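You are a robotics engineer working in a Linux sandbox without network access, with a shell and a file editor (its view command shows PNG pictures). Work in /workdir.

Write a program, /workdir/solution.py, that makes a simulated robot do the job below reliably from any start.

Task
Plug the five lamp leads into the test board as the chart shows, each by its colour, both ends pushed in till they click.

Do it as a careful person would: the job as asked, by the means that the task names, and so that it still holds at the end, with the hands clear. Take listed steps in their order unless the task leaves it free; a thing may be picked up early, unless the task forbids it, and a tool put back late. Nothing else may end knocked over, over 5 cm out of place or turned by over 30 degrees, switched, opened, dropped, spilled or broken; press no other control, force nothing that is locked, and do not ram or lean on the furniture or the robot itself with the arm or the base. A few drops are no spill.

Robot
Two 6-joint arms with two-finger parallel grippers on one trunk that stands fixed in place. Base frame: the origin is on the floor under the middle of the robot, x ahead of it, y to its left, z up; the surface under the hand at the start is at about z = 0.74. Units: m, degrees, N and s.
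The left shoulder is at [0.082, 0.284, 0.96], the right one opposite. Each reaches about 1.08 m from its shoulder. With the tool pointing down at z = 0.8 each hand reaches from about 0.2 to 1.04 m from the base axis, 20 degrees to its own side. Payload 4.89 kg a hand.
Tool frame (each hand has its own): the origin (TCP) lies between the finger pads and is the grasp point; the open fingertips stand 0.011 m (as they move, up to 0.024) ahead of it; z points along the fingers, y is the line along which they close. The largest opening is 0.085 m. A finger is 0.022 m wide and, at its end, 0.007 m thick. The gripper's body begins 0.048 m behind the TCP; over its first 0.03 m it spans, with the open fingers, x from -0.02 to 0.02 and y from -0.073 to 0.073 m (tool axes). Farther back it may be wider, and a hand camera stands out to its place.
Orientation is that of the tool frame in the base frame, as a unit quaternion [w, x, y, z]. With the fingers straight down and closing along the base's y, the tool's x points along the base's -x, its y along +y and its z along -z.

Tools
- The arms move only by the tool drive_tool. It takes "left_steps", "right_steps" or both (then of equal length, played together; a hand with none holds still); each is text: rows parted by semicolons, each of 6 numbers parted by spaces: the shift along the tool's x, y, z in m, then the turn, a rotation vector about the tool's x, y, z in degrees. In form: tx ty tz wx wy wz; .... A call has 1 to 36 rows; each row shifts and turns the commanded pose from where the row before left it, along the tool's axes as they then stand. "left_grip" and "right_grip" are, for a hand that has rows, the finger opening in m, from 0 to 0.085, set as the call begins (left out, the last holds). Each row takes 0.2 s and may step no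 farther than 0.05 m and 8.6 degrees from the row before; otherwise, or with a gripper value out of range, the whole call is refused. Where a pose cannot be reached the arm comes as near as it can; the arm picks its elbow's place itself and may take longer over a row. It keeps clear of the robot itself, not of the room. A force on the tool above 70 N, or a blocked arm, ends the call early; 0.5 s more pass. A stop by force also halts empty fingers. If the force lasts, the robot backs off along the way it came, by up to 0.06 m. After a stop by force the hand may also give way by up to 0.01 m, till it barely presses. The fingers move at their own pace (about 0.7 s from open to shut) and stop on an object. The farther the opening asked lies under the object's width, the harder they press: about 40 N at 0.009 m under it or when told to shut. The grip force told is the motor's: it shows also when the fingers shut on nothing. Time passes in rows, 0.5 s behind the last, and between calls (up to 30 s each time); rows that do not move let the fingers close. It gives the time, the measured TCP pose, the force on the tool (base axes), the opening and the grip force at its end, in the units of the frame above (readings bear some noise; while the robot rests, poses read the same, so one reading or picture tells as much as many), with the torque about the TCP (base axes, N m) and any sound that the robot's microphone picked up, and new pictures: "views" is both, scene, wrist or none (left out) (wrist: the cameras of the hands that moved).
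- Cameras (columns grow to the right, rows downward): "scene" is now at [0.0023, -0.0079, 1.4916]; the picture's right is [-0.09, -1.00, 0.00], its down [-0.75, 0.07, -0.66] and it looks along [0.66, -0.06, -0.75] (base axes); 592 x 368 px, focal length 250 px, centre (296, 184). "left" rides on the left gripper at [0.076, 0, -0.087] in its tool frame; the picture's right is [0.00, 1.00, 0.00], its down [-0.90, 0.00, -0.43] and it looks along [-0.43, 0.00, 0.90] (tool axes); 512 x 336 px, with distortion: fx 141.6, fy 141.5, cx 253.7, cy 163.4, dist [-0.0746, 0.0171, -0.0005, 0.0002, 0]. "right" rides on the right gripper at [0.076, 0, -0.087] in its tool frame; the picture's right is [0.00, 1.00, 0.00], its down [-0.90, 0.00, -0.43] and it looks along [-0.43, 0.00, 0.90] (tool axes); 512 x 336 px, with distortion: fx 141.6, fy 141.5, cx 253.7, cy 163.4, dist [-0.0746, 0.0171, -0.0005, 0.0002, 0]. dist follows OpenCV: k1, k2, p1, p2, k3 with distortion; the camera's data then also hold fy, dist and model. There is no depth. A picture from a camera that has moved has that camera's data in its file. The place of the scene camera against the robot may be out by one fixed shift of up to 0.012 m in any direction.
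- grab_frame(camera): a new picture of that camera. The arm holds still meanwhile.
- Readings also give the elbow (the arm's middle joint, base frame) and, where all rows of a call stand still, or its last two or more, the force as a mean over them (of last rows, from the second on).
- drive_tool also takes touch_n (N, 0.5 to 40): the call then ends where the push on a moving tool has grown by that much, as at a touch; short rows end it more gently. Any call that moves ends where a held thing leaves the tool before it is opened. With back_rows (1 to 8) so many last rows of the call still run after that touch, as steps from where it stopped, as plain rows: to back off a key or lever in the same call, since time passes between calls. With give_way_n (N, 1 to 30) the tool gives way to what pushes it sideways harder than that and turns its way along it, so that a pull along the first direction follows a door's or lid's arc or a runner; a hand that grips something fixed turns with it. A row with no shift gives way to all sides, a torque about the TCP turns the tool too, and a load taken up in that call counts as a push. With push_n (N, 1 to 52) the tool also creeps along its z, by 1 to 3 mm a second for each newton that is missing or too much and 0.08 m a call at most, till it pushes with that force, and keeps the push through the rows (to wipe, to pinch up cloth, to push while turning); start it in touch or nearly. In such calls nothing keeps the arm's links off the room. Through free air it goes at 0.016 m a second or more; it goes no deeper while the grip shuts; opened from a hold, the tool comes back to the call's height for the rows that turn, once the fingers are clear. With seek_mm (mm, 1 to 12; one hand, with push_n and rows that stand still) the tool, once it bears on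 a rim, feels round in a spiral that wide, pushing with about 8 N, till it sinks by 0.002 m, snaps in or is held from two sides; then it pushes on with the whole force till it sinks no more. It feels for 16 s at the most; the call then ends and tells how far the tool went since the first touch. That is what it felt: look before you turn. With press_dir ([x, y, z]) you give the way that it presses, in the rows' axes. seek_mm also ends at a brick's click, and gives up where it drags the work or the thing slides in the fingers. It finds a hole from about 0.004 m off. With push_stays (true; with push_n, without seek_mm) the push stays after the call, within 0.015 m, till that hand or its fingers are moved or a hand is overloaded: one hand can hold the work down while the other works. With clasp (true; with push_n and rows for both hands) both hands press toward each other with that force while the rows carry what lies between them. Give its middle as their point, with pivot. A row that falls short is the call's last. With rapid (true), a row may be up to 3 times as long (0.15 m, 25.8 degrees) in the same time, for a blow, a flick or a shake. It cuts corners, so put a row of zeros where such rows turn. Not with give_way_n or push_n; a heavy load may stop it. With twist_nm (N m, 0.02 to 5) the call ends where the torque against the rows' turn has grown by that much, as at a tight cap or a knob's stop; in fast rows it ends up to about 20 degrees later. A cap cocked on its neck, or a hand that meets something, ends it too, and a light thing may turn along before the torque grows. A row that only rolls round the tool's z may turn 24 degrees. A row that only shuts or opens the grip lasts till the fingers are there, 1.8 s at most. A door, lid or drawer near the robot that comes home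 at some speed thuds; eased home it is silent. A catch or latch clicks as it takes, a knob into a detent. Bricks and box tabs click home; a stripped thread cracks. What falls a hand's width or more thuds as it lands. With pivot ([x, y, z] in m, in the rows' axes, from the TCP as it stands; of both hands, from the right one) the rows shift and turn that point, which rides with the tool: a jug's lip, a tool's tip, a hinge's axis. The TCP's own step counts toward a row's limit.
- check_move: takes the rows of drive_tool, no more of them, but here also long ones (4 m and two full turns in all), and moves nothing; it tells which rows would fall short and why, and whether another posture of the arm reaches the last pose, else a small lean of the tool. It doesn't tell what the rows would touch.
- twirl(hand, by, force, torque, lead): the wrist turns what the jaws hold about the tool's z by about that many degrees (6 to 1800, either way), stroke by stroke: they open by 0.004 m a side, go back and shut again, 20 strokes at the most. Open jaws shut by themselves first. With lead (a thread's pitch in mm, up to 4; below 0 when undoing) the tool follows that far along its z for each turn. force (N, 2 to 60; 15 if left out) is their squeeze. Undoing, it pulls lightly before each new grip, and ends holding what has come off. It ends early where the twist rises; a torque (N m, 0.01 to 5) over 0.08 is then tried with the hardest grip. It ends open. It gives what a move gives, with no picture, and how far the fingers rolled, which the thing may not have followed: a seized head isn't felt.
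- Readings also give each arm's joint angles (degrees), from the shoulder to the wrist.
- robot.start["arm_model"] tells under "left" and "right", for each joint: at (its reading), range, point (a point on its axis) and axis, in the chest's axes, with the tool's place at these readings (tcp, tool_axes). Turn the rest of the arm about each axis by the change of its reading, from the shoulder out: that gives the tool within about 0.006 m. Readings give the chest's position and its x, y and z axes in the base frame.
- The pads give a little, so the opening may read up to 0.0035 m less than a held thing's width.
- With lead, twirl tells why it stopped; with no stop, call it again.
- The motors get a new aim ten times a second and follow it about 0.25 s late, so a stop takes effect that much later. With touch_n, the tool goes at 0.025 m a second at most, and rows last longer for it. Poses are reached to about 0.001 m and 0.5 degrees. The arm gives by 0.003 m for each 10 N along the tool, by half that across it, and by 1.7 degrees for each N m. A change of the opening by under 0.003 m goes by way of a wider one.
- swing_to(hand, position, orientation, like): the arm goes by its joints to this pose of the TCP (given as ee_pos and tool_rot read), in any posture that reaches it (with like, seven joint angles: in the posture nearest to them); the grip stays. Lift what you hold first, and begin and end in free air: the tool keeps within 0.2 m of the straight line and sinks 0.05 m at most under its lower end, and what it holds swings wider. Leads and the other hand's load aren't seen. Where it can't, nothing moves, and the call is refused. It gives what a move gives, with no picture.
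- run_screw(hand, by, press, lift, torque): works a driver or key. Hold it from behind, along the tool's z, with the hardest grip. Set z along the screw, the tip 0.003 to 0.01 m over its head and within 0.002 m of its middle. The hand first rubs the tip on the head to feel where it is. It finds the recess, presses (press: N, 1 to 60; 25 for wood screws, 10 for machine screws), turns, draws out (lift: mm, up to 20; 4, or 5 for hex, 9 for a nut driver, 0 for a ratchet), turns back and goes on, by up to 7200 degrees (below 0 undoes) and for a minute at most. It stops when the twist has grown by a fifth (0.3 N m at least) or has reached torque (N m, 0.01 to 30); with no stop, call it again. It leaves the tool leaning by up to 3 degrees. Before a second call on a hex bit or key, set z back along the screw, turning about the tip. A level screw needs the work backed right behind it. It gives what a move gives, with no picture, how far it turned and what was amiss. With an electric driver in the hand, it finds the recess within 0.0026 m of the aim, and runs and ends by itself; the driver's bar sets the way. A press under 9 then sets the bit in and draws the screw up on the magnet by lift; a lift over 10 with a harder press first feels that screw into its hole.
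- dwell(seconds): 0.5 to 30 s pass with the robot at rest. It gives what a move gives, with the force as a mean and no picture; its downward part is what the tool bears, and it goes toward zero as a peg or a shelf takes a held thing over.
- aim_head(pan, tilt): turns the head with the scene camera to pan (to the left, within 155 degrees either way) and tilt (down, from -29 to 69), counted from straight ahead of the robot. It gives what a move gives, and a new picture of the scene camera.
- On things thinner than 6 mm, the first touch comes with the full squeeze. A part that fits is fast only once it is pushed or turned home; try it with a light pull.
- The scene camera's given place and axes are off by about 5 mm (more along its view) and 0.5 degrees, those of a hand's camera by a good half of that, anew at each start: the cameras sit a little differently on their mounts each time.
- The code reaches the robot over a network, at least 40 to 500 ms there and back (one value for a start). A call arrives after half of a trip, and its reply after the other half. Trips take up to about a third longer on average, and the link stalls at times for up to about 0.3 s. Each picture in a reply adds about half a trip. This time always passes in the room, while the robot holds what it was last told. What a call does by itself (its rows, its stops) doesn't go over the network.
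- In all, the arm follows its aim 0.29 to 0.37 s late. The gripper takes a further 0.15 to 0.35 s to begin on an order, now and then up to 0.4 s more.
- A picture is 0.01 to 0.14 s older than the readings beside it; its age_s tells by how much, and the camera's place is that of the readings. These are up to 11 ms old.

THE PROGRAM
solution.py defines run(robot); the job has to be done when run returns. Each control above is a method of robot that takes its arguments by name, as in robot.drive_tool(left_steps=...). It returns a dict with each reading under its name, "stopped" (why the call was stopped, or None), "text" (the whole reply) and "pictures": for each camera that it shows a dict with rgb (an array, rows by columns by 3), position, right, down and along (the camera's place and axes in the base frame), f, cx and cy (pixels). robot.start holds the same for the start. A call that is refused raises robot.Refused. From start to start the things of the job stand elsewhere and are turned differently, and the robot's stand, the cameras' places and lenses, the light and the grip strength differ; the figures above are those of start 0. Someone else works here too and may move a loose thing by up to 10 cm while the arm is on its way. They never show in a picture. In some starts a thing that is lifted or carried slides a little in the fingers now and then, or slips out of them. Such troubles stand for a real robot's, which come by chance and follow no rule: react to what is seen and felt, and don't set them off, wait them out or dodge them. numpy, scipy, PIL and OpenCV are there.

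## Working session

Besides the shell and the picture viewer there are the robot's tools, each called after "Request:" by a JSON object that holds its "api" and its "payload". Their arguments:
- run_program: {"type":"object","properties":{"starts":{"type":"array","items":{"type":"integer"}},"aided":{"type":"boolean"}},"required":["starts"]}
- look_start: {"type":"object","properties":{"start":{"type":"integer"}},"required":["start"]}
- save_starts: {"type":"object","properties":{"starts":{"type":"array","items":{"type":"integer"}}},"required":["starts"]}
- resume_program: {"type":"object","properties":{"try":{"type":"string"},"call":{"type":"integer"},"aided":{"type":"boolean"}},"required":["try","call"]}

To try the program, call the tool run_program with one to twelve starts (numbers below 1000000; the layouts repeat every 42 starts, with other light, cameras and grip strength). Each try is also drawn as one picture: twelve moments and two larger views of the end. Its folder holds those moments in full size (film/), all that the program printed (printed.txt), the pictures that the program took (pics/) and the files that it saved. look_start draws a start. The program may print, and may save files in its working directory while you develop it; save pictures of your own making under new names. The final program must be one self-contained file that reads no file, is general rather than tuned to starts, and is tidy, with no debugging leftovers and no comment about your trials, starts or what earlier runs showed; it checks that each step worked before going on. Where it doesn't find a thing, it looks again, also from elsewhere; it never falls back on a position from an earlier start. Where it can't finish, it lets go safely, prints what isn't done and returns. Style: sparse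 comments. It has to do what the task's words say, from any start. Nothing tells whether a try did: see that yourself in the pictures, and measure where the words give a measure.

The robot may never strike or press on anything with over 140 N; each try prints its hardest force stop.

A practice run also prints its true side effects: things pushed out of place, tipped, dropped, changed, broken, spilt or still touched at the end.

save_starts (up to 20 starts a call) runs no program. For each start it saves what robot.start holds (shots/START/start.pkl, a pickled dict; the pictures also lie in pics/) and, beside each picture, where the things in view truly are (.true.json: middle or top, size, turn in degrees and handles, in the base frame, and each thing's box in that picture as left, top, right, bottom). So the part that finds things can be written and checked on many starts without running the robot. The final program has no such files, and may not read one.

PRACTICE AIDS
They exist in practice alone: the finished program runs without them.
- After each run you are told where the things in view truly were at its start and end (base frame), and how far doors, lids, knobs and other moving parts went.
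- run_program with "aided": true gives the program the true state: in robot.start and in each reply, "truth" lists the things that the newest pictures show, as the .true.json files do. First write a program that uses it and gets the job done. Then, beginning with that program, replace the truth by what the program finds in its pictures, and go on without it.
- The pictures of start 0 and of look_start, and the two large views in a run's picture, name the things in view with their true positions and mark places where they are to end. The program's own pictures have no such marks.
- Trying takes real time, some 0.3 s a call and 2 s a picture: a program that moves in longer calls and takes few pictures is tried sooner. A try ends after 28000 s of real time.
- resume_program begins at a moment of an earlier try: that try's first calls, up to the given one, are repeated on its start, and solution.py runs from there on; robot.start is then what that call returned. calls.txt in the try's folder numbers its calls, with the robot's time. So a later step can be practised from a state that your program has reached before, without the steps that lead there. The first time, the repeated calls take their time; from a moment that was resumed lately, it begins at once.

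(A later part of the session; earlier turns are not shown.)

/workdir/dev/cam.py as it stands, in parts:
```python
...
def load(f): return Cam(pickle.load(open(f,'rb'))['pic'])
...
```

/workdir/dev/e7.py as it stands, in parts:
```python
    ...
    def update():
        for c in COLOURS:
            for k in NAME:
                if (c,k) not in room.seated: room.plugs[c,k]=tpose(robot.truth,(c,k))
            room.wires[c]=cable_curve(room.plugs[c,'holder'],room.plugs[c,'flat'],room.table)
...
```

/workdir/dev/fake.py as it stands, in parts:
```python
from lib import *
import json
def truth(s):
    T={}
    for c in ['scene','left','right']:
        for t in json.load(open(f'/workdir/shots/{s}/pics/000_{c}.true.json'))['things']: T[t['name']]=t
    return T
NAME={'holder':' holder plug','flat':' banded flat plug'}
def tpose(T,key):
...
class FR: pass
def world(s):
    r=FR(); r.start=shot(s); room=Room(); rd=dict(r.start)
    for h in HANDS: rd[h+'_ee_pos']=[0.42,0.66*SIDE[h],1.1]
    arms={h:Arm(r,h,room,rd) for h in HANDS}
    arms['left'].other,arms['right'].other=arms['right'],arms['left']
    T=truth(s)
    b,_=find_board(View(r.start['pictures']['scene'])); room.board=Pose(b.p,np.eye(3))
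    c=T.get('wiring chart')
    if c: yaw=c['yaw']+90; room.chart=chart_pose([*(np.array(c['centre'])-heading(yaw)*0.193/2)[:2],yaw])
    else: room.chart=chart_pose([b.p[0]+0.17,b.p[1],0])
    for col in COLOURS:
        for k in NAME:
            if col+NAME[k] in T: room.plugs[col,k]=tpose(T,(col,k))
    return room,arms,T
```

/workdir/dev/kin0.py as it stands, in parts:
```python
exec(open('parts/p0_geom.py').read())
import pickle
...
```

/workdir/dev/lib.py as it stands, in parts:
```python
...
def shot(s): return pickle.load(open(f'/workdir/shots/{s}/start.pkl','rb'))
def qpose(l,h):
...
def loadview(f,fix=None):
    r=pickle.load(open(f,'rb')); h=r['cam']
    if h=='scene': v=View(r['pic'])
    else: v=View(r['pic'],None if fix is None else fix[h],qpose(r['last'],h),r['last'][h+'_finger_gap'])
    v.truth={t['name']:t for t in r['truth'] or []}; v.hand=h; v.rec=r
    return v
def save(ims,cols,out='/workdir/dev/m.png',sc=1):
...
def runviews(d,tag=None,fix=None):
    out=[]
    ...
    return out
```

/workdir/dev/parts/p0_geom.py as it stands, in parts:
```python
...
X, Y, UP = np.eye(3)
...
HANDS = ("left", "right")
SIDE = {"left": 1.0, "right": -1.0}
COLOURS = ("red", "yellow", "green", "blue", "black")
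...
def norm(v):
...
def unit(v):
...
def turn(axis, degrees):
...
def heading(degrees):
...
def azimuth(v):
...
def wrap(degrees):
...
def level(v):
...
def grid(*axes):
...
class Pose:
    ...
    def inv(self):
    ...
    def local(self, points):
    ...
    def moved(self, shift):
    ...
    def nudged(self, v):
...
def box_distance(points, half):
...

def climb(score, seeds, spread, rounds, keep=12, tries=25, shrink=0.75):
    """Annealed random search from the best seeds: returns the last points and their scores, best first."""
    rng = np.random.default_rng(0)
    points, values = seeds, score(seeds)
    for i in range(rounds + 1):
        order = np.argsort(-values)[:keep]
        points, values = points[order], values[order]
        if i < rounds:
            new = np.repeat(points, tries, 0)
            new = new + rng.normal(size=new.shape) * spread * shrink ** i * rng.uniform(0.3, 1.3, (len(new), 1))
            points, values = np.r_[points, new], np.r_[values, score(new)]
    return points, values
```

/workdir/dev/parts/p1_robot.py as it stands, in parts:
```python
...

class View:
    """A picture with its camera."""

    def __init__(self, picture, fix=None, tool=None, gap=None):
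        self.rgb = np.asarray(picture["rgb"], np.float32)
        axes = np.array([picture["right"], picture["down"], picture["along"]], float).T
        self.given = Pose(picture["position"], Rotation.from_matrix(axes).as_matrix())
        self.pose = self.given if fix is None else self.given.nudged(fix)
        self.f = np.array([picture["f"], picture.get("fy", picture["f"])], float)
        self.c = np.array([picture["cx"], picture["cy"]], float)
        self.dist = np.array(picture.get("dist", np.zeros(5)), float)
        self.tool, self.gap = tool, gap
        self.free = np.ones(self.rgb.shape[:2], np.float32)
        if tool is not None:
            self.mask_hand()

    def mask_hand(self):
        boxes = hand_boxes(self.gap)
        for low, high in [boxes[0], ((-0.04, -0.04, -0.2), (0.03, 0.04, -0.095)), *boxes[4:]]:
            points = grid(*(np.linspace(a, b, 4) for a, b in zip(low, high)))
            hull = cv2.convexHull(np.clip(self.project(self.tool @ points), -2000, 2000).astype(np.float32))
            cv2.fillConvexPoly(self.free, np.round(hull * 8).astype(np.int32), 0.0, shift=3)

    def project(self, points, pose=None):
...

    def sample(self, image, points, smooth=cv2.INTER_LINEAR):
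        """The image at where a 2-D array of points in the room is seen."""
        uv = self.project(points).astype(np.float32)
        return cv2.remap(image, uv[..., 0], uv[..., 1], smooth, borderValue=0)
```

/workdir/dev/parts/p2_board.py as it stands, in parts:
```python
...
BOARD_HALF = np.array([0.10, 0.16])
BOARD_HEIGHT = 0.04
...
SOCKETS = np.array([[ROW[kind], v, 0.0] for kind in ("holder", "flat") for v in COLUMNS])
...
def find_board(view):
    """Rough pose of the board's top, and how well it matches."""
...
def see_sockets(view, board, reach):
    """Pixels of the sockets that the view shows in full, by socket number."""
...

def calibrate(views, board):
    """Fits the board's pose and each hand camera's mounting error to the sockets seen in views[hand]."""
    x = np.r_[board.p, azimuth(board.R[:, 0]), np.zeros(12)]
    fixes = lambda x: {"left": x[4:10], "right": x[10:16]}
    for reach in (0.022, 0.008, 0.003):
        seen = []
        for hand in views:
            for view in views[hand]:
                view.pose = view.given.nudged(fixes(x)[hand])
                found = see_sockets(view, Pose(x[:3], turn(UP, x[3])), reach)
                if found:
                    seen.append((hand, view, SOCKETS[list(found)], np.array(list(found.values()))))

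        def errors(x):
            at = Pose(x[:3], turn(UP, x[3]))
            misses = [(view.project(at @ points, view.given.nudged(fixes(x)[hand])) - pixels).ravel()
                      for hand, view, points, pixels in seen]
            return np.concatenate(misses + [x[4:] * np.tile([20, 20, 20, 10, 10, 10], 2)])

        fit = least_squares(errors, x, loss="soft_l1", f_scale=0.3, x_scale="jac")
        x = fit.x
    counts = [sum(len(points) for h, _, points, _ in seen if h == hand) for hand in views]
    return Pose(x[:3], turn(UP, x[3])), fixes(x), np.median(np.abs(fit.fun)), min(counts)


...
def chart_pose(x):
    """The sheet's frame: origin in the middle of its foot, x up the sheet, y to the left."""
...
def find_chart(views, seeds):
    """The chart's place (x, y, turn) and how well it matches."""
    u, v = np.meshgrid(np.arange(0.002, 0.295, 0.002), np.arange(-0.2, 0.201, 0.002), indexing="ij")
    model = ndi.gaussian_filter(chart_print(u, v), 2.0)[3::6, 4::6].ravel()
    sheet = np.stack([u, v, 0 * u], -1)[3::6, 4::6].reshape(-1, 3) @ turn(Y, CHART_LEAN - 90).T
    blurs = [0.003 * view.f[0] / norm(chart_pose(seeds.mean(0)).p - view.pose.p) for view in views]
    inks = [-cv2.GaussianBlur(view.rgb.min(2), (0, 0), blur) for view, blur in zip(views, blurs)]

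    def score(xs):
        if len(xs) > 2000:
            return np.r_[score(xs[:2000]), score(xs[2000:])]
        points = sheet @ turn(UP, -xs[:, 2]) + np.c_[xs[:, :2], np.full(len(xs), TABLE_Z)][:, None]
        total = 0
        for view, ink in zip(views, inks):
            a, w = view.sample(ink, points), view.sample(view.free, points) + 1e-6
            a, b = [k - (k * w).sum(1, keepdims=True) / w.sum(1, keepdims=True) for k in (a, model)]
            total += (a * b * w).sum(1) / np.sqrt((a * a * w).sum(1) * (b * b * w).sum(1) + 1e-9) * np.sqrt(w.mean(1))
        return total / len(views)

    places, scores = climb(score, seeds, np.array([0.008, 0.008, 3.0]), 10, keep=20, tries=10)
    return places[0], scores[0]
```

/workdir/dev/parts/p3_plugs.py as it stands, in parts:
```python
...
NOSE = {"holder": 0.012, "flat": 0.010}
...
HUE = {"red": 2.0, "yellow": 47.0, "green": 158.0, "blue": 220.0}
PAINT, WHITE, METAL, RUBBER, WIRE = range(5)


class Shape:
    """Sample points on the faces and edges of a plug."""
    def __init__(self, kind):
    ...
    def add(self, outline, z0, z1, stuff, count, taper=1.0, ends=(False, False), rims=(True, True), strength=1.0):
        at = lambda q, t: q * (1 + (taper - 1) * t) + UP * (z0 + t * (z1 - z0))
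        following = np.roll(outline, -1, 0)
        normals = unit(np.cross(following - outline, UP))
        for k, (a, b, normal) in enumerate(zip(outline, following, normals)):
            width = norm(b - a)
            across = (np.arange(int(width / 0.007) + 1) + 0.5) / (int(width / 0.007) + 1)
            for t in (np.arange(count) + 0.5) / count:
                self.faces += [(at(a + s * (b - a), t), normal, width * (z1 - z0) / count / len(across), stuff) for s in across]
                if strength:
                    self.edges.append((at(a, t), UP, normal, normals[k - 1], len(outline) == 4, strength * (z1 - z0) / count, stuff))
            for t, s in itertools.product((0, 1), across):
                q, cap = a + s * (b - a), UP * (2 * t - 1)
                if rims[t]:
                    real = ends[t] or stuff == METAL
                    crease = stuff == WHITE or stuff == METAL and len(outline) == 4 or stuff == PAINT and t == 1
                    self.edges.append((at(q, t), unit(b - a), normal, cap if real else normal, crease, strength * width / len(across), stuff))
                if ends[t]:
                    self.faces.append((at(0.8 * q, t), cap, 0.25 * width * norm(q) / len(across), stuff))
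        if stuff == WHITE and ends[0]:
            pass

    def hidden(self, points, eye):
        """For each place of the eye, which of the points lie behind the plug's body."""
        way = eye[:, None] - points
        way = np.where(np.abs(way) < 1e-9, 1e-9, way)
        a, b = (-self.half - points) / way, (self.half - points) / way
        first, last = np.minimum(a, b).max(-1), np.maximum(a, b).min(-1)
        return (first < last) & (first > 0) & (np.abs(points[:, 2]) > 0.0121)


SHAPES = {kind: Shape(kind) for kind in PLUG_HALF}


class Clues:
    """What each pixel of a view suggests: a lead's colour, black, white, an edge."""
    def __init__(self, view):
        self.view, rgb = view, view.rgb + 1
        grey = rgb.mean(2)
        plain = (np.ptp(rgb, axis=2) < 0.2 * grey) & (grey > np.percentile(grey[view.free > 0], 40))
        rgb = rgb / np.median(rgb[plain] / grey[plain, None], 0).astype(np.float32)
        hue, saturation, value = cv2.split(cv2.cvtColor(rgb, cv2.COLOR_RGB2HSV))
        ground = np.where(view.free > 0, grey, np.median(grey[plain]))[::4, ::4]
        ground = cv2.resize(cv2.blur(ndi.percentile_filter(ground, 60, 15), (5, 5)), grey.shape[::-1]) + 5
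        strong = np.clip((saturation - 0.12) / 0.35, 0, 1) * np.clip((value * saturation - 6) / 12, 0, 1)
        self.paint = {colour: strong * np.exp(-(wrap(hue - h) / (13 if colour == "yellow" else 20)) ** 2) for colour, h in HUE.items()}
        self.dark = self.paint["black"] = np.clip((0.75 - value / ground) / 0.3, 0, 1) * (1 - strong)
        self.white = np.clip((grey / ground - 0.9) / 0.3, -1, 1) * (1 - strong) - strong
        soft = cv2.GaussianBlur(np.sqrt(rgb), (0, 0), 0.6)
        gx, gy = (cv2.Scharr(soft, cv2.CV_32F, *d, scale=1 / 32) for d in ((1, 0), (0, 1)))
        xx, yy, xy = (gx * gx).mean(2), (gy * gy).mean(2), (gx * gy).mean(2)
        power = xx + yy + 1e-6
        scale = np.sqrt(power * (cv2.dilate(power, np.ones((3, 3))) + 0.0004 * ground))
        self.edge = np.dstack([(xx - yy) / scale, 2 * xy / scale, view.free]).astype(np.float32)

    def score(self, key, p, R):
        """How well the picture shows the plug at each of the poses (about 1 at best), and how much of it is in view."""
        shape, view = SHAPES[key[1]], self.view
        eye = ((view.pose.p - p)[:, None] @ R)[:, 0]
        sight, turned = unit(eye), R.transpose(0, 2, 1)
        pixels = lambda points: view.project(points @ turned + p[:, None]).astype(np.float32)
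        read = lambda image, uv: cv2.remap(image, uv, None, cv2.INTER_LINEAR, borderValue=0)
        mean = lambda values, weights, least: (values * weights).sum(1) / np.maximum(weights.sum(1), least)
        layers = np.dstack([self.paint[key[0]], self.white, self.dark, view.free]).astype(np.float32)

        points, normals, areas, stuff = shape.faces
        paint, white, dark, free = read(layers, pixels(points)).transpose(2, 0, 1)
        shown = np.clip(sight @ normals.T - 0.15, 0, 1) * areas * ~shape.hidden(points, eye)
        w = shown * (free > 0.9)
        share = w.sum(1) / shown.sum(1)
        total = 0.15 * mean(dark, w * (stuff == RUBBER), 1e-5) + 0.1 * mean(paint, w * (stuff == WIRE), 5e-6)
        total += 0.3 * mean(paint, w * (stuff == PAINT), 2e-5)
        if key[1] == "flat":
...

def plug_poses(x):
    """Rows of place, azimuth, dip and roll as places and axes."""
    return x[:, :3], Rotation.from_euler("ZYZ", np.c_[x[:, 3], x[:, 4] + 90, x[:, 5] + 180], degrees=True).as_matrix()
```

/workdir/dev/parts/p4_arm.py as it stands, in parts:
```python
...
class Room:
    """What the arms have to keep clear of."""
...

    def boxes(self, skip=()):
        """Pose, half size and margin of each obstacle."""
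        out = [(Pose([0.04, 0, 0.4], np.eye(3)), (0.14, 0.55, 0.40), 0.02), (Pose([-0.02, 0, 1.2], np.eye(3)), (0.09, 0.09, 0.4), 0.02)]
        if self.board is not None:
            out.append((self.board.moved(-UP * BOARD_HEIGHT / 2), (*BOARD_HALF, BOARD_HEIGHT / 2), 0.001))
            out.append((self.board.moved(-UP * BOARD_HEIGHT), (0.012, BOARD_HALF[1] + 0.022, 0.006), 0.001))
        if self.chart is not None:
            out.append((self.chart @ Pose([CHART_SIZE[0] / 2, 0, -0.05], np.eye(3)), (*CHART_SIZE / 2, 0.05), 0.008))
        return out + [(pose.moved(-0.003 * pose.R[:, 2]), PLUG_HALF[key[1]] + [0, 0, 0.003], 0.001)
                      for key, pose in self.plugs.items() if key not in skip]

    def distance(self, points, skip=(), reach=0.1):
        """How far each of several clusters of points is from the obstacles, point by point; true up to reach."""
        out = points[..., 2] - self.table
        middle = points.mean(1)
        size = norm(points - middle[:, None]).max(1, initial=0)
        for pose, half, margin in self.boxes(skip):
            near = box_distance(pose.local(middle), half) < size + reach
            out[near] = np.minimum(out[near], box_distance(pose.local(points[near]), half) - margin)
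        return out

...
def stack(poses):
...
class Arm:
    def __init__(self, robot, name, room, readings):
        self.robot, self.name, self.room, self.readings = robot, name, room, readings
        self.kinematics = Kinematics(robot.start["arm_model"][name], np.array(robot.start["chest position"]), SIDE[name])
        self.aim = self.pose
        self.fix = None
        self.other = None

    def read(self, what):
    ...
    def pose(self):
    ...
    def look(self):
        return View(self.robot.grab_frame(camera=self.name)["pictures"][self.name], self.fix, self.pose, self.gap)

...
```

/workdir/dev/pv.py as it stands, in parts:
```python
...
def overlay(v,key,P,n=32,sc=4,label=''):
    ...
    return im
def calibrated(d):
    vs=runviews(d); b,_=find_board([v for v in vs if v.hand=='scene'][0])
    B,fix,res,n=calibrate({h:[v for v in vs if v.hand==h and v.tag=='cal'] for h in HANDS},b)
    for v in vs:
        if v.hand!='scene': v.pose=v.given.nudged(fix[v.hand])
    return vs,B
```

View /workdir/dev/m.png

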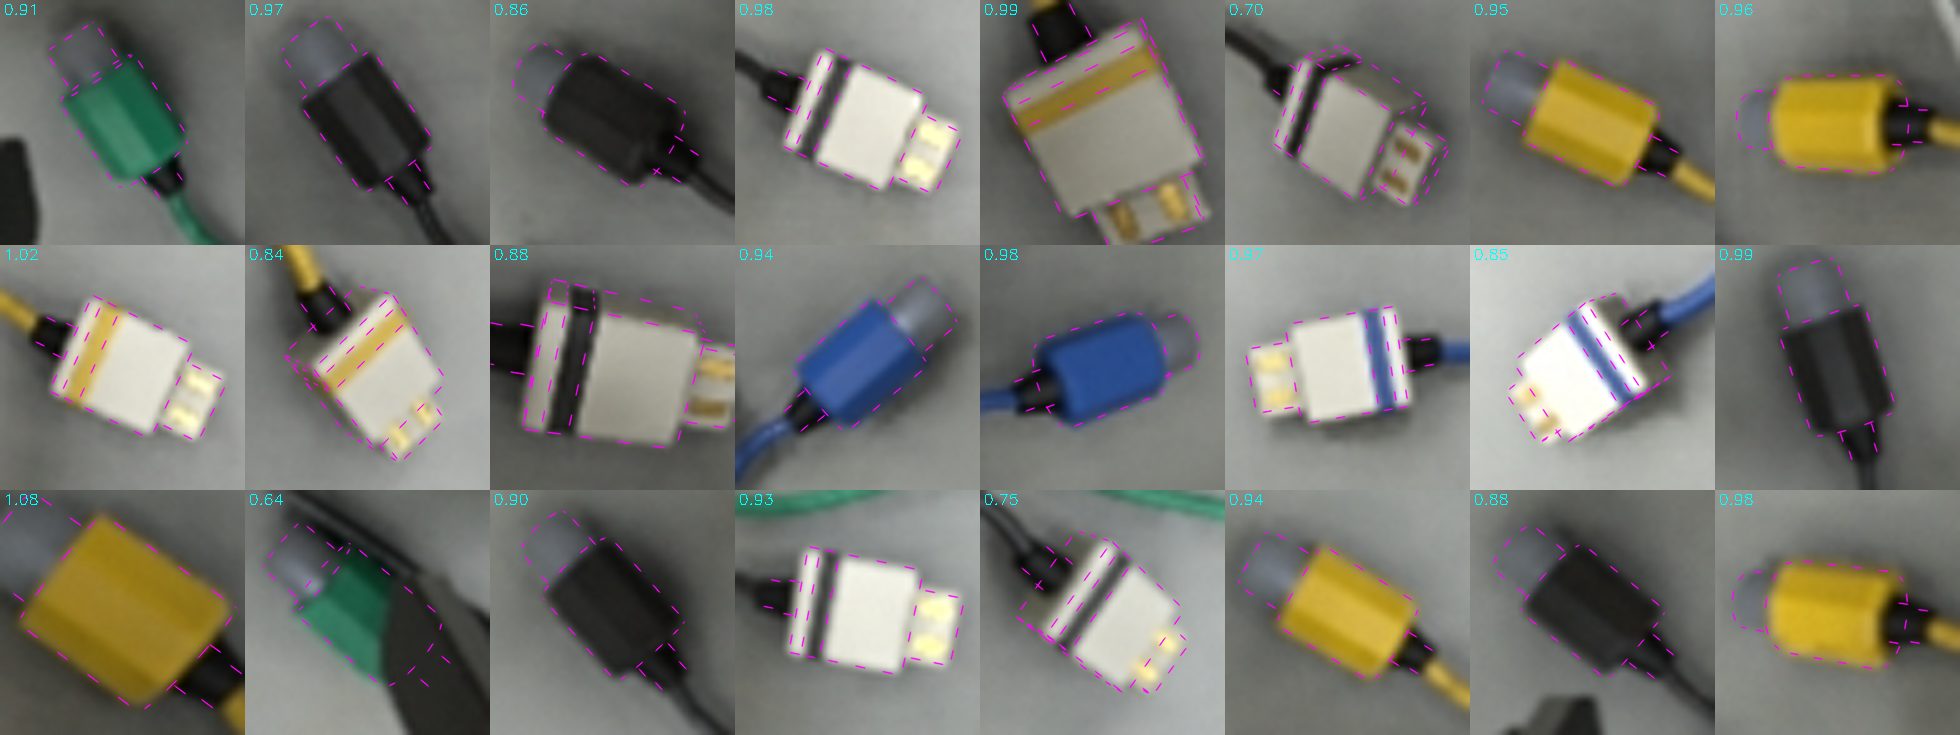

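```bash
cd /workdir/dev; python - <<'E'
s=open('parts/p0_geom.py').read()
s=s[:s.index("def climb(")]+'''def climb(score, seeds, spread, rounds, climbers=16, tries=256, shrink=0.78):
    """Annealed random search from the best seeds, dropping the weaker climbers on the way: best point and score."""
    rng = np.random.default_rng(0)
    points, values = seeds, np.concatenate([score(seeds[i:i + 1000]) for i in range(0, len(seeds), 1000)])
    for i in range(rounds):
        order = np.argsort(-values)[:max(1, climbers >> max(0, i - 2))]
        steps = rng.normal(size=(len(order), max(12, tries // len(order)), len(spread)))
        steps *= rng.uniform(0.2, 1.2, steps.shape[:2] + (1,)) * (rng.random(steps.shape) < 0.7)
        steps[:, 0] = 0
        new = points[order, None] + steps * spread * shrink ** i
        scores = score(new.reshape(-1, len(spread))).reshape(len(order), -1)
        points, values = new[np.arange(len(order)), scores.argmax(1)], scores.max(1)
    return points[values.argmax()], values.max()


'''
open('parts/p0_geom.py','w').write(s)

s=open('parts/p1_robot.py').read()
old=s[s.index("    def __init__(self, picture"):s.index("    def mask_hand")]
new='''    def __init__(self, picture, pose, tool=None, gap=None):
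        self.rgb, self.pose = np.asarray(picture["rgb"], np.float32), pose
        self.f = np.array([picture["f"], picture.get("fy", picture["f"])], float)
        self.c = np.array([picture["cx"], picture["cy"]], float) - 0.5
        self.dist = np.array(picture.get("dist", np.zeros(5)), float)
        self.tool, self.gap = tool, gap
        self.free = np.ones(self.rgb.shape[:2], np.float32)
        if tool is not None:
            self.mask_hand()

'''
s=s.replace(old,new)
s=s.replace("class View:",'''def camera_pose(picture):
    axes = np.array([picture["right"], picture["down"], picture["along"]], float).T
    return Pose(picture["position"], Rotation.from_matrix(axes).as_matrix())


class View:''')
s=s.replace("""    def sample(self""","""    def hits(self, pixels, z):
        rays = self.rays(pixels)
        return self.pose.p + rays * (z - self.pose.p[2]) / np.minimum(rays[:, 2:], -1e-3)

    def sample(self""")
open('parts/p1_robot.py','w').write(s)

s=open('parts/p2_board.py').read()
old=s[s.index("def calibrate("):s.index("CHART_SIZE")]
new='''def calibrate(views, mounts, board):
    """Fits the board's pose and the hand cameras' mounts to the sockets seen in views[hand]; tells the miss in pixels."""
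    x = np.r_[board.p, azimuth(board.R[:, 0]), np.zeros(12)]
    unpack = lambda x: (Pose(x[:3], turn(UP, x[3])), {"left": mounts["left"].nudged(x[4:10]), "right": mounts["right"].nudged(x[10:])})
    for reach in (0.022, 0.008, 0.003):
        seen, (board, fitted) = [], unpack(x)
        for hand in HANDS:
            for view in views[hand]:
                view.pose = view.tool @ fitted[hand]
                found = see_sockets(view, board, reach)
                if found:
                    seen.append((hand, view, SOCKETS[list(found)], np.array(list(found.values()))))

        def errors(x):
            board, fitted = unpack(x)
            misses = [(view.project(board @ points, view.tool @ fitted[hand]) - pixels).ravel() for hand, view, points, pixels in seen]
            return np.concatenate(misses + [x[4:] * np.tile([20, 20, 20, 10, 10, 10], 2)])

        fit = least_squares(errors, x, loss="soft_l1", f_scale=0.3, x_scale="jac")
        x = fit.x
    enough = all(sum(len(points) > 3 for name, _, points, _ in seen if name == hand) >= 3 for hand in HANDS)
    return *unpack(x), np.median(np.abs(fit.fun)) if enough else np.inf


'''
s=s.replace(old,new)
s=s.replace("""        if len(xs) > 2000:
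            return np.r_[score(xs[:2000]), score(xs[2000:])]
""","")
s=s.replace("""    places, scores = climb(score, seeds, np.array([0.008, 0.008, 3.0]), 10, keep=20, tries=10)
    return places[0], scores[0]
""","""    return climb(score, seeds, np.array([0.008, 0.008, 3.0]), 10, tries=160)
""")
open('parts/p2_board.py','w').write(s)

s=open('parts/p3_plugs.py').read()
s=s.replace("""        if stuff == WHITE and ends[0]:
            pass
""","")
old=s[s.index("    def hidden("):s.index("SHAPES =")]
new='''    def hidden(self, points, eye):
        """For each place of the eye, which of the points lie behind the plug's body."""
        out, ends = np.zeros((len(eye), len(points)), bool), np.abs(points[:, 2]) > 0.0121
        first, last = 0.0, 1.0
        for half, q, e in zip(self.half, points[ends].T, eye.T):
            way = 1 / (e[:, None] - q + 1e-9)
            a, b = (-half - q) * way, (half - q) * way
            first, last = np.maximum(first, np.minimum(a, b)), np.minimum(last, np.maximum(a, b))
        out[:, ends] = first < last
        return out


'''
s=s.replace(old,new)
s=s.replace("""        layers = np.dstack([self.paint[key[0]], self.white, self.dark, view.free]).astype(np.float32)
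""","""        layers = self.layers[key[0]]
""")
s=s.replace("""        soft = cv2.Gaus""","""        self.layers = {colour: np.dstack([paint, self.white, self.dark, view.free]).astype(np.float32) for colour, paint in self.paint.items()}
        soft = cv2.Gaus""")
s+='''

def plug_row(pose):
    way, dip, roll = Rotation.from_matrix(pose.R).as_euler("ZYZ", degrees=True)
    return np.r_[pose.p, way, dip - 90, roll - 180]


def plug_corners(kind):
    nose = (0.005, 0.005) if kind == "holder" else (0.003, 0.007)
    body = 0.0095 * heading(np.arange(0, 360, 45))[:, :2] if kind == "holder" else grid((-0.0075, 0.0075), (-0.011, 0.011))
    return np.r_[[(*q, z) for q in body for z in (-0.012, 0.012)], grid((-nose[0], nose[0]), (-nose[1], nose[1]), [0.012 + NOSE[kind]])]


def plug_seeds(clues, key, room, centre, reach, lifts=(0.0,)):
    """Rows for plug_poses at the spots within reach of the centre that have the lead's colour or the plug's white."""
    view, rows = clues.view, []
    blur = 0.004 * view.f[0] / max(norm(centre - view.pose.p), 0.12)
    cues = [(clues.paint[key[0]], 0.0075 * (key[1] == "flat"))] + [(clues.white, 0.0)] * (key[1] == "flat")
    for (cue, ahead), lift in itertools.product(cues, lifts):
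        strength = cv2.GaussianBlur(cue * view.free, (0, 0), blur) - cv2.GaussianBlur(cue * view.free, (0, 0), 4 * blur)
        v, u = np.nonzero((strength > 0.06) & (view.free > 0))
        if not len(u):
            continue
        pixels = np.c_[u, v][np.argsort(-strength[v, u])]
        spots, high = (view.hits(pixels, z + lift + 0.013) for z in (room.table, room.table + BOARD_HEIGHT))
        on_board = (np.abs(room.board.local(high)[:, :2]) < BOARD_HALF).all(1)
        spots[on_board] = high[on_board]
        spots = spots[(norm(level(spots - centre)) < reach) & (room.distance(spots[None] + 0.02 * UP, plugs=False)[0] > 0)]
        spots = spots[np.sort(np.unique(np.round(spots[:, :2] / 0.007), axis=0, return_index=True)[1])[:120]]
        for way, (dip, roll) in itertools.product(range(0, 360, 24), ((0, 0), (30, 0) if key[1] == "holder" else (0, 90))):
            p = spots + ahead * heading(way) - UP * (0.0055 if dip == roll == 0 else 0.0)
            rows.append(np.c_[p, np.tile([way, dip, roll], (len(p), 1))])
    return np.concatenate([np.zeros((0, 6))] + rows)


def fit_plug(clues, key, room, seeds, spread=1.0, rounds=14):
    """The plug's pose that suits all the views best, and the score of each view."""
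    if not len(seeds):
        return None, np.zeros(len(clues))
    corners = plug_corners(key[1])

    def score(x):
        p, R = plug_poses(x)
        seen = np.mean([total * np.clip(1.6 * share, 0, 1) for total, share in (c.score(key, p, R) for c in clues)], 0)
        points = corners @ R.transpose(0, 2, 1) + p[:, None]
        air = np.minimum(points[..., 2] - room.table, box_distance(room.board.local(points) + UP * BOARD_HEIGHT, (*BOARD_HALF, BOARD_HEIGHT))).min(1)
        askew = np.tanh(np.abs(x[:, 4]) / 20) + np.abs(np.sin(np.radians(2 * x[:, 5]))) * (key[1] == "flat")
        return seen - 30 * np.maximum(-air - 0.0005, 0) - 0.06 * np.tanh(np.maximum(air - 0.0005, 0) / 0.006) - 0.02 * askew

    x, _ = climb(score, seeds, spread * np.array([0.004, 0.004, 0.003, 12, 10, 12 * (key[1] == "flat")]), rounds)
    p, R = plug_poses(x[None])
    return Pose(p[0], R[0]), np.array([total[0] * min(1.6 * share[0], 1) for total, share in (c.score(key, p, R) for c in clues)])
'''
open('parts/p3_plugs.py','w').write(s)

s=open('parts/p4_arm.py').read()
s=s.replace("def boxes(self, skip=()):","def boxes(self, skip=(), plugs=True):").replace("if key not in skip]","if plugs and key not in skip]")
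s=s.replace("def distance(self, points, skip=(), reach=0.1):","def distance(self, points, skip=(), reach=0.1, plugs=True):").replace("in self.boxes(skip):","in self.boxes(skip, plugs):")
s=s.replace("        self.fix = None\n","        self.mount = self.pose.inv() @ camera_pose(robot.start[\"pictures\"][name])\n")
s=s.replace("""[self.name], self.fix, self.pose, self.gap)""","""[self.name], self.pose @ self.mount, self.pose, self.gap)""")
open('parts/p4_arm.py','w').write(s)

s=open('lib.py').read()
s=s.replace("if h=='scene': v=View(r['pic'])","if h=='scene': v=View(r['pic'],camera_pose(r['pic']))").replace("v=View(r['pic'],None if fix is None else fix[h],","v=View(r['pic'],camera_pose(r['pic']),")
open('lib.py','w').write(s)
s=open('fake.py').read()
s=s.replace("View(r.start['pictures']['scene'])","View(r.start['pictures']['scene'],camera_pose(r.start['pictures']['scene']))")
s=s.replace("""    for h in HANDS: rd[h+'_ee_pos']=[0.42,0.66*SIDE[h],1.1]
    arms={h:Arm(r,h,room,rd) for h in HANDS}
""","""    arms={h:Arm(r,h,room,rd) for h in HANDS}
    for h in HANDS: rd[h+'_ee_pos']=[0.42,0.66*SIDE[h],1.1]; arms[h].aim=arms[h].pose
""")
open('fake.py','w').write(s)
s=open('pv.py').read()
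s=s[:s.index("def calibrated")]+'''def calibrated(d):
    vs=runviews(d); b,_=find_board([v for v in vs if v.hand=='scene'][0])
    cal={h:[v for v in vs if v.hand==h and v.tag=='cal'] for h in HANDS}
    B,M,res=calibrate(cal,{h:cal[h][0].tool.inv()@cal[h][0].pose for h in HANDS},b)
    print(d,B.p.round(4),azimuth(B.R[:,0]).round(2),res)
    for v in vs:
        v.pose=v.tool@M[v.hand] if v.hand!='scene' else v.pose.moved(B.p-b.p)
    room=Room(); room.board=B; room.table=B.p[2]-0.04
    return vs,room
'''
open('pv.py','w').write(s)
E
python - <<'E'
from fake import *
M=np.array([[(qpose(shot(s),h).inv()@camera_pose(shot(s)['pictures'][h])).p for h in HANDS] for s in range(0,42,2)]); print(M.min((0,1)),M.max((0,1)))
print(sorted({round(shot(s)['pictures'][c]['f']) for s in range(42) for c in ('left','scene')}))
E
cat > t11.py <<'E'
from pv import *
for d in ('008_start0','008_start12'):
    vs,room=calibrated(d); sc=vs[0]; vs=[v for v in vs if v.tag=='close']
    keys=[(c,k) for c in('black','yellow','blue') for k in NAME]
    for key,i in zip(keys,range(0,12,2)):
        if i+1>=len(vs): break
        t=time.time(); C=[Clues(v) for v in vs[i:i+2]]; P=tpose(sc.truth,key) if key[0]+NAME[key[1]] in sc.truth else tpose(vs[i].truth,key)
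        S=plug_seeds(C[0],key,room,P.p+0.03,0.15); Q,s1=fit_plug(C[:1],key,room,S); t1=time.time()-t
        Q2,s2=fit_plug(C,key,room,plug_row(Q)[None],0.7)
        f=lambda Q:((P.local(Q.p)*1000).round(1),wrap(plug_row(Q)-plug_row(P))[3:].round())
        print(key,len(S),s1.round(2),*f(Q),s2.round(2),*f(Q2),round(t1,1),round(time.time()-t,1))
E
python t11.py
```

```text
[ 0.0753 -0.0011 -0.0867] [ 0.0786      0.0010712  -0.08519983]
[142, 222, 223, 225, 226, 231, 232, 233, 235, 238, 240, 242, 246, 248, 249, 250, 253, 258, 260, 262, 264, 266, 271, 272, 273, 274, 278, 283, 295, 298, 300, 302, 304]
008_start0 [ 0.63   -0.0302  0.7799] 0.01 0.06502490246536752
('black', 'holder') 3600 [0.98] [-0.9  0.1  0.5] [-2. -0.  0.] [0.98 0.86] [-0.2  0.   0.6] [-2. -1.  0.] 1.1 1.8
('black', 'flat') 7200 [1.02] [1.7 0.  0.1] [-1.  5.  4.] [0.97 0.77] [0.3 0.4 0.7] [-1. -2.  0.] 2.0 2.8
('yellow', 'holder') 2190 [0.97] [ 0.5 -0.   0.3] [-2. -4.  0.] [0.96 0.97] [0.6 0.  0.3] [-2. -5.  0.] 0.9 1.6
('yellow', 'flat') 5910 [1.04] [ 1.3 -0.5 -0.1] [-1.  3.  5.] [1.03 0.85] [ 1.  -0.5  0.1] [-0.  1.  5.] 1.1 1.6
('blue', 'holder') 1560 [0.94] [ 0.1 -0.  -0.9] [-2.  1.  0.] [0.93 0.98] [ 0.3  0.  -0.3] [-1. -2.  0.] 0.5 1.0
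('blue', 'flat') 6150 [1.03] [ 2.5 -0.5  0.4] [-0.  9.  5.] [0.98 0.86] [ 0.6 -0.1  0.5] [-2.  3. -0.] 1.2 1.7
008_start12 [0.78   0.0198 0.78  ] -0.02 0.07278705949723019
('black', 'holder') 3600 [0.99] [-0.8 -0.1  0.2] [-1. -1.  0.] [0.99 0.91] [-0.6 -0.1  0.2] [-1. -1.  0.] 0.7 1.2
('black', 'flat') 7140 [0.99] [ 1.8 -0.   0. ] [-0.  9.  0.] [0.95 0.78] [0.6 0.  0.5] [-0.  4. -0.] 1.1 1.8
('yellow', 'holder') 2040 [0.95] [-0.4  0.2  0.1] [-2. -2.  0.] [0.95 0.99] [0.3 0.1 0.3] [-1. -3.  0.] 0.6 1.0
('yellow', 'flat') 5820 [1.03] [ 1.  -0.4  0.7] [-1.  1.  4.] [1.   0.84] [0.8 0.2 0.7] [-2.  2. -2.] 0.9 1.4
('blue', 'holder') 2040 [0.99] [ 0.1 -0.2 -0.4] [-2.  1.  0.] [0.98 0.99] [ 0.1 -0.3 -0.2] [-1. -1.  0.] 0.5 1.0
('blue', 'flat') 5670 [1.02] [ 0.5 -0.3  1. ] [-2.  0.  2.] [1.02 0.87] [ 1.1 -0.2  0.6] [-1.  4.  2.] 0.9 1.4
```

```bash
cd /workdir/dev; python - <<'E'
s=open('parts/p3_plugs.py').read()
s=s.replace("""askew = np.tanh(np.abs(x[:, 4]) / 20) + np.abs(np.sin(np.radians(2 * x[:, 5]))) * (key[1] == "flat")""","""askew = np.tanh(np.abs(x[:, 4]) / 8) + np.tanh(np.abs((x[:, 5] + 45) % 90 - 45) / 8) * (key[1] == "flat")""").replace("0.02 * askew","0.025 * askew")
open('parts/p3_plugs.py','w').write(s)
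E
cat > t12.py <<'E'
from pv import *
bad=[];good=[];t=time.time()
for s in range(int(sys.argv[1]),42,4):
    room,arms,T=world(s); pic=shot(s)['pictures']['scene']; v=View(pic,camera_pose(pic)); C=Clues(v); o=f'{s:2d}'
    vis={t['name'] for t in json.load(open(f'/workdir/shots/{s}/pics/000_scene.true.json'))['things'] if 'box' in t}
    for key in itertools.product(COLOURS,NAME):
        if key[0]+NAME[key[1]] not in vis: o+='      --   '; continue
        Q,sc=fit_plug([C],key,room,plug_seeds(C,key,room,room.board.p,0.55),rounds=8)
        if Q is None: o+=' none'; continue
        e=norm(Q.p-room.plugs[key].p)*1000; a=wrap(plug_row(Q)[3]-plug_row(room.plugs[key])[3])
        o+=f' {sc[0]:.2f}:{e:3.0f}{"!" if e>35 else "~" if abs(a)>30 else " "} '
    print(o,flush=True)
print(time.time()-t)
E
python t12.py 0 > a.txt & python t12.py 1; wait; cat a.txt
```

```text
 1      --    0.46:292!       --    0.40:266!       --    0.42:262!       --    0.39:286!       --    0.65:291! 
 5      --    0.44:564!       --    0.47:367!  0.81:  7   0.45:572!       --    0.46: 77!  1.04:408!  0.56:554! 
 9      --    0.44:588!       --    0.44:270!       --    0.47:197!       --    0.47:263!       --    0.60:214! 
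13 0.90: 14   0.43:778!  0.72: 18   0.48: 11   0.80: 22   0.45:780!  0.87: 10   0.52:506!  1.10: 17   0.59:214! 
17 0.89: 20   0.53: 20   0.75: 25   0.54:456!  0.79: 21   0.43:889!  0.83: 23   0.55:482!  1.06: 20   0.59:434! 
21      --    0.43:530!  0.78: 16   0.42: 14   0.82: 19   0.40:226!       --    0.40:293!  1.12: 13   0.64:282! 
25 0.92: 16   0.46:774!  0.74: 11   0.46:102!  0.78: 11   0.47: 10   0.88: 12   0.46:612!  1.08: 12   0.61:457! 
29 0.92: 11   0.45:749!  0.81:  6   0.43:  3   0.84:  5   0.44:  3   0.84: 12   0.42:632!  1.05:  2   0.57:424! 
33      --    0.46:312!       --    0.43:284!       --    0.35:120!       --    0.35:752!       --    0.57:477! 
37      --    0.42:776!       --    0.44:652!       --    0.39:106!       --    0.37:545!       --    0.59:249! 
41      --    0.44:607!       --    0.42:  9        --    0.44:  7        --    0.42:520!       --    0.63:287! 
57.41528820991516
 0 0.90: 17   0.38:504!  0.73: 54!  0.45:453!  0.84:  4   0.39:673!  0.72: 62!  0.47:240!  1.07:  3   0.62:298! 
 4      --    0.41:782!  0.82: 14   0.42:704!  0.82: 18   0.45:146!       --    0.40:701!  1.04: 14   0.64:134! 
 8      --    0.45:473!       --    0.49:647!       --    0.45:763!       --    0.49:441!  1.06: 12   0.60:517! 
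12      --    0.44: 13        --    0.40:520!       --    0.40:795!       --    0.43:308!       --    0.63:311! 
16 0.88: 13   0.43:288!  0.77: 11   0.45:  8   0.68: 11   0.44:272!  0.85: 11   0.38:669!  1.06: 13   0.61:304! 
20 0.92: 12   0.47:465!  0.75:  5   0.48:495!  0.78:  8   0.47:710!  0.83:  6   0.46:526!       --    0.63:632! 
24 0.93: 29   0.45:775!  0.72: 17   0.52:430!       --    0.42:698!  0.75: 75!  0.49:239!  1.02: 17   0.64:380! 
28      --    0.44:296!       --    0.40:384!       --    0.47:111!       --    0.40:  4        --    0.63:301! 
32 0.90: 13   0.53:488!  0.69:  8   0.46:234!  0.78: 10   0.46:723!  0.81:  5   0.46:704!  1.08:480!  0.61:243! 
36 0.87: 29   0.41:896!       --    0.44:683!  0.84: 15   0.38: 95!       --    0.43:281!  1.07: 15   0.61:296! 
40 0.94: 31   0.46:285!  0.80: 18   0.43:655!  0.81: 17   0.41:843!  0.87: 28   0.45:699!  1.07:305!  0.61:293! 
59.45874881744385
```

```bash
cd /workdir/dev; cat > t13.py <<'E'
from pv import *
d=sys.argv[1]
vs,room=calibrated(d); T={}
for v in vs: T.update(v.truth)
c=T['wiring chart']; yaw=c['yaw']+90; room.chart=chart_pose([*(np.array(c['centre'])-heading(yaw)*0.193/2)[:2],yaw])
for v in [v for v in vs if v.tag in('survey','close')][::2]+[v for v in vs if v.tag=='cal'][:2]:
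    C=Clues(v); centre=v.hits([[256,130]],0.75)[0]; o=v.file[-13:-4]+' %.2f'%norm(centre-v.pose.p); t=time.time()
    for key in itertools.product(COLOURS,NAME):
        P=tpose(T,key)
        Q,sc=fit_plug([C],key,room,plug_seeds(C,key,room,centre,0.25),rounds=10)
        vis=norm(P.p-centre)<0.25 and v.sample(v.free,P.p[None,None])[0,0]>0.5
        if Q is None: o+='   none  '+('*' if vis else ' '); continue
        e=norm(Q.p-P.p)*1000; a=wrap(plug_row(Q)[3]-plug_row(P)[3])
        o+=f' {sc[0]:.2f}:{min(e,99):2.0f}{"~" if abs(a)>20 and e<30 else " "}'+('*' if vis else ' ')
    print(o,round(time.time()-t),flush=True)
E
python t13.py 008_start0 > a.txt & python t13.py 008_start12; wait; cat a.txt
```

```text
008_start12 [0.78   0.0198 0.78  ] -0.02 0.07278705949723019
v015_left 0.28 0.43:99   0.58:99   0.86: 1 * 0.87: 2 * 0.80: 0 * 0.70: 1 * 0.42:99   0.56:99   1.04: 0 * 0.71: 1 * 7
v019_left 0.16 0.42:99   0.35:99   0.92: 1 * 0.38:99   0.85: 1 * 0.53:99     none    0.35:99   0.99: 1 * 0.59:99   5
v023_left 0.15   none    0.67:99   0.53:27   0.94: 2 * 1.03: 1 * 0.89: 2 *   none    0.67:99   0.75:99   0.95: 1 * 5
v027_left 0.15   none    0.34:99   0.95: 1 * 0.56:99   0.90: 0 * 0.59:99     none    0.38:99   0.90: 1 * 0.55:99   5
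v031_left 0.15   none    0.68:99   0.65:99   1.03: 1 * 0.51:99   0.66:90     none    0.66:99   0.85:99   0.58:99 * 5
046_right 0.29 0.92: 1 * 0.50:99   0.36:99   0.49:99     none    0.50:99   0.85: 1 * 0.80: 1   1.13:99   0.54:99   5
050_right 0.16 0.33:99   0.36:99   0.34:99   0.36:99     none    0.36:99   0.99: 0 * 0.56:99   0.92:99   0.56:99   5
054_right 0.16   none    0.66:99   0.47:99   0.65:99   0.65:99   0.70:99   0.65:99   1.01: 1 * 0.78:99   0.64:99   5
v005_left 0.20   none    0.33:99   0.63:99   0.56: 4 *   none    0.33:99   0.94: 1   0.51:99 * 1.09:99   0.58:99   4
v007_left 0.22   none    0.32:99   0.87:17~* 0.46:99 * 0.69:19~  0.34:99     none    0.32:99   1.08:99   0.58:99   5
008_start0 [ 0.63   -0.0302  0.7799] 0.01 0.06502490246536752
v015_left 0.29 0.41:99   0.56:99   0.89: 0 * 0.87: 1 * 0.85: 3 * 0.57: 1 * 0.40:99   0.56:99   1.03: 2 * 0.59:99 * 7
v019_left 0.16 0.55:99   0.30:99   1.02: 0 * 0.44:99   0.94: 1 * 0.59:99     none    0.30:99   0.98: 1 * 0.54:99   7
v023_left 0.16 0.44:99   0.69:99   0.50:99   0.94: 1 * 0.60:99   0.87: 2 *   none    0.69:99   0.77:99   0.81: 5 * 5
v027_left 0.16 0.75:99   0.63:99   0.96: 0 * 0.41:99   0.63:99   0.48:99   0.42:99   0.39:99   0.94:99   0.56:99   5
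v031_left 0.16   none    0.66:99   0.62:47   1.03: 0 * 0.63:99   0.71: 1 *   none    0.67:99   0.74:99   0.80: 7 * 5
046_right 0.30 0.91: 1 * 0.76: 2 * 0.38:99   0.52:99     none    0.54:99   0.93: 2 * 0.75: 1 * 1.01:99   0.56:99   5
050_right 0.16 0.89: 1~* 0.46:99   0.31:99   0.38:99     none    0.38:99   0.94: 1 * 0.44:99   1.02:99   0.56:99   5
054_right 0.16 0.51:99   0.65:99   0.53:99   0.66:99     none    0.65:99   0.67:40   1.02: 2 * 0.79:99   0.50:99   5
v005_left 0.21 0.41:99   0.34:99   0.57:99   0.33:99     none    0.34:99   0.47:78   0.37:99   0.89:99   0.56:99   4
v007_left 0.21   none    0.29:99     none    0.29:99     none    0.29:99   0.82: 5~* 0.43:99   1.00:99   0.63:99   4
```

```bash
cd /workdir/dev; python - <<'E'
s=open('parts/p3_plugs.py').read()
old=s[s.index("    def score(self, key"):s.index("def plug_poses")]
new='''    def cues(self, key, p, R):
        """For each pose, how well the picture agrees with each feature of the plug, and how much of that is in view."""
        shape, view, layers = SHAPES[key[1]], self.view, self.layers[key[0]]
        eye = ((view.pose.p - p)[:, None] @ R)[:, 0]
        turned = R.transpose(0, 2, 1)
        pixels = lambda points: view.project(points @ turned + p[:, None]).astype(np.float32)
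        read = lambda image, uv: cv2.remap(image, uv, None, cv2.INTER_LINEAR, borderValue=0).transpose(2, 0, 1)
        found = []

        def note(values, weights, full):
            total = weights.sum(1)
            found.append(((values * weights).sum(1) / (total + 1e-12), np.minimum(total / (full + 1e-12), 1)))

        points, normals, areas, stuff = shape.faces
        paint, white, dark, free = read(layers, pixels(points))
        shown = np.clip(unit(eye) @ normals.T - 0.15, 0, 1) * areas * ~shape.hidden(points, eye)
        w = shown * (free > 0.9)
        note(paint, w * (stuff == PAINT), 0.6 * (shown * (stuff == PAINT)).sum(1))
        note(dark, w * (stuff == RUBBER), 1.5e-5)
        note(paint, w * (stuff == WIRE), 8e-6)
        if key[1] == "flat":
            note((1 + white) / 2, w * (stuff == WHITE), 0.6 * (shown * (stuff == WHITE)).sum(1))
        else:
            note(1 - np.maximum(paint, white), w * (stuff == METAL), 4e-5)

        points, tangents, one, other, crease, lengths, stuff = shape.edges
        uv = pixels(points)
        along = pixels(points + 0.001 * tangents) - uv
        tx, ty = unit(along).transpose(2, 0, 1)
        a, b, free = read(self.edge, uv)
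        one, other = (eye @ n.T > (n * points).sum(1) for n in (one, other))
        shown = norm(along) * lengths * ~shape.hidden(points, eye) * ((one ^ other) | (one & other & crease))
        w = shown * (free > 0.9)
        note(a * (ty * ty - tx * tx) - b * 2 * tx * ty, w, 0.6 * shown.sum(1))
        outward = np.stack([-ty, tx], -1)
        outward *= np.sign(((uv - pixels(points * UP * 0.9)) * outward).sum(-1))[..., None]
        around = read(layers, uv + 2.5 * outward.astype(np.float32))
        note(1 - around[0], w * (one ^ other) * (stuff != METAL), 0.3 * shown.sum(1))
        return np.array(found).transpose(1, 2, 0)

    def score(self, key, p, R):
        values, seen = self.cues(key, p, R)
        return (CUE_WEIGHTS * seen * (values - CUE_CHANCE)).sum(1) / (CUE_WEIGHTS * (1 - CUE_CHANCE)).sum()


'''
s=s.replace(old,new)
s=s.replace("PAINT, WHITE, METAL, RUBBER, WIRE = range(5)\n","PAINT, WHITE, METAL, RUBBER, WIRE = range(5)\nCUE_WEIGHTS = np.array([0.3, 0.15, 0.1, 0.2, 0.6, 0.3])\nCUE_CHANCE = np.array([0.1, 0.1, 0.1, 0.5, 0.0, 0.9])\n")
s=s.replace("""np.mean([total * np.clip(1.6 * share, 0, 1) for total, share in (c.score(key, p, R) for c in clues)], 0)""","np.mean([c.score(key, p, R) for c in clues], 0)")
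s=s.replace("""np.array([total[0] * min(1.6 * share[0], 1) for total, share in (c.score(key, p, R) for c in clues)])""","np.array([c.score(key, p, R)[0] for c in clues])")
open('parts/p3_plugs.py','w').write(s)
E
cat > t13.py <<'E'
from pv import *
d=sys.argv[1]
vs,room=calibrated(d); T={}; out=[]
for v in vs: T.update(v.truth)
c=T['wiring chart']; yaw=c['yaw']+90; room.chart=chart_pose([*(np.array(c['centre'])-heading(yaw)*0.193/2)[:2],yaw])
for v in [v for v in vs if v.tag in('survey','close')]+[v for v in vs if v.tag=='cal'][::3]:
    C=Clues(v); centre=v.hits([[256,130]],0.75)[0]
    for key in itertools.product(COLOURS,NAME):
        P=tpose(T,key)
        Q,sc=fit_plug([C],key,room,plug_seeds(C,key,room,centre,0.25),rounds=10)
        if Q is None: continue
        e=norm(Q.p-P.p)*1000; a=wrap(plug_row(Q)[3]-plug_row(P)[3])
        out.append((key,e,a,sc[0],C.cues(key,Q.p[None],Q.R[None])[:,0],norm(Q.p-v.pose.p),overlay(v,key,Q,20,3,'%s %.2f'%(key[0],sc[0]))))
pickle.dump(out,open(d+'.pk','wb'))
E
python t13.py 008_start0 & python t13.py 008_start12; wait
cat > t14.py <<'E'
from lib import *
O=sum([pickle.load(open(d+'.pk','rb')) for d in('008_start0','008_start12')],[]); ims=[]
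np.set_printoptions(precision=2,suppress=True,linewidth=150)
for k in('holder','flat'):
  for blk in (0,1):
    S=[o for o in O if o[0][1]==k and (o[0][0]=='black')==blk]
    Tr=sorted([o for o in S if o[1]<6 and abs(o[2])<20],key=lambda o:o[3]); F=sorted([o for o in S if o[1]>15],key=lambda o:-o[3])
    print(k,blk,len(Tr),'true pct',np.percentile([o[3] for o in Tr],[0,10,50]),'cues10',np.percentile([o[4][0] for o in Tr],10,0),'med',np.median([o[4][0] for o in Tr],0))
    for o in F[:4]: print('   F',o[0],round(o[3],2),o[4][0],o[4][1].min().round(1),round(o[5],2))
    ims+=[o[6] for o in F[:8]+Tr[:4]]
save(ims,12,sc=1.2)
E
python t14.py
```

```text
008_start12 [0.78   0.0198 0.78  ] -0.02 0.07278705949723019
008_start0 [ 0.63   -0.0302  0.7799] 0.01 0.06502490246536752
holder 0 42 true pct [0.44 0.62 0.68] cues10 [0.91 0.22 0.49 0.9  0.41 0.92] med [0.97 0.62 0.87 0.96 0.53 0.98]
   F ('yellow', 'holder') 0.48 [0.26 0.89 0.92 0.93 0.39 0.98] 1.0 0.15
   F ('red', 'holder') 0.46 [0.66 0.   0.   0.74 0.64 0.85] 0.0 0.29
   F ('blue', 'holder') 0.45 [0.38 1.   0.75 0.99 0.3  0.94] 0.7 0.29
   F ('green', 'holder') 0.44 [0.15 0.78 0.99 0.92 0.39 0.96] 1.0 0.21
holder 1 10 true pct [0.63 0.64 0.74] cues10 [0.95 1.   0.9  0.85 0.54 0.55] med [0.99 1.   0.96 0.9  0.61 0.81]
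   F ('black', 'holder') 0.7 [0.98 1.   1.   0.   0.79 0.92] 0.0 0.21
   F ('black', 'holder') 0.7 [0.97 1.   1.   0.   0.81 0.91] 0.0 0.17
   F ('black', 'holder') 0.67 [0.91 1.   0.66 0.77 0.66 0.91] 0.3 0.31
   F ('black', 'holder') 0.66 [0.96 1.   0.82 0.   0.66 0.9 ] 0.0 0.34
flat 0 25 true pct [0.42 0.47 0.64] cues10 [0.41 0.84 0.58 0.61 0.36 0.95] med [0.82 0.99 0.91 0.83 0.43 1.  ]
   F ('red', 'flat') 0.56 [1.   0.   0.96 0.21 0.69 0.92] 0.9 0.29
   F ('red', 'flat') 0.53 [0.  1.  0.  1.  0.7 1. ] 1.0 0.16
   F ('blue', 'flat') 0.53 [0.  1.  0.  1.  0.7 1. ] 1.0 0.16
   F ('green', 'flat') 0.51 [0.   0.97 0.   1.   0.67 1.  ] 1.0 0.16
flat 1 4 true pct [0.49 0.51 0.61] cues10 [0.8  1.   0.88 0.63 0.34 0.61] med [0.92 1.   0.92 0.87 0.47 0.68]
   F ('black', 'flat') 0.57 [1.   0.97 0.99 0.01 0.57 0.82] 0.9 0.29
   F ('black', 'flat') 0.52 [1.   0.99 0.93 0.01 0.39 0.94] 1.0 0.38
   F ('black', 'flat') 0.51 [0.99 0.7  0.97 0.22 0.42 0.89] 0.9 0.3
   F ('black', 'flat') 0.51 [1.   1.   0.92 0.01 0.37 0.93] 1.0 0.39
```

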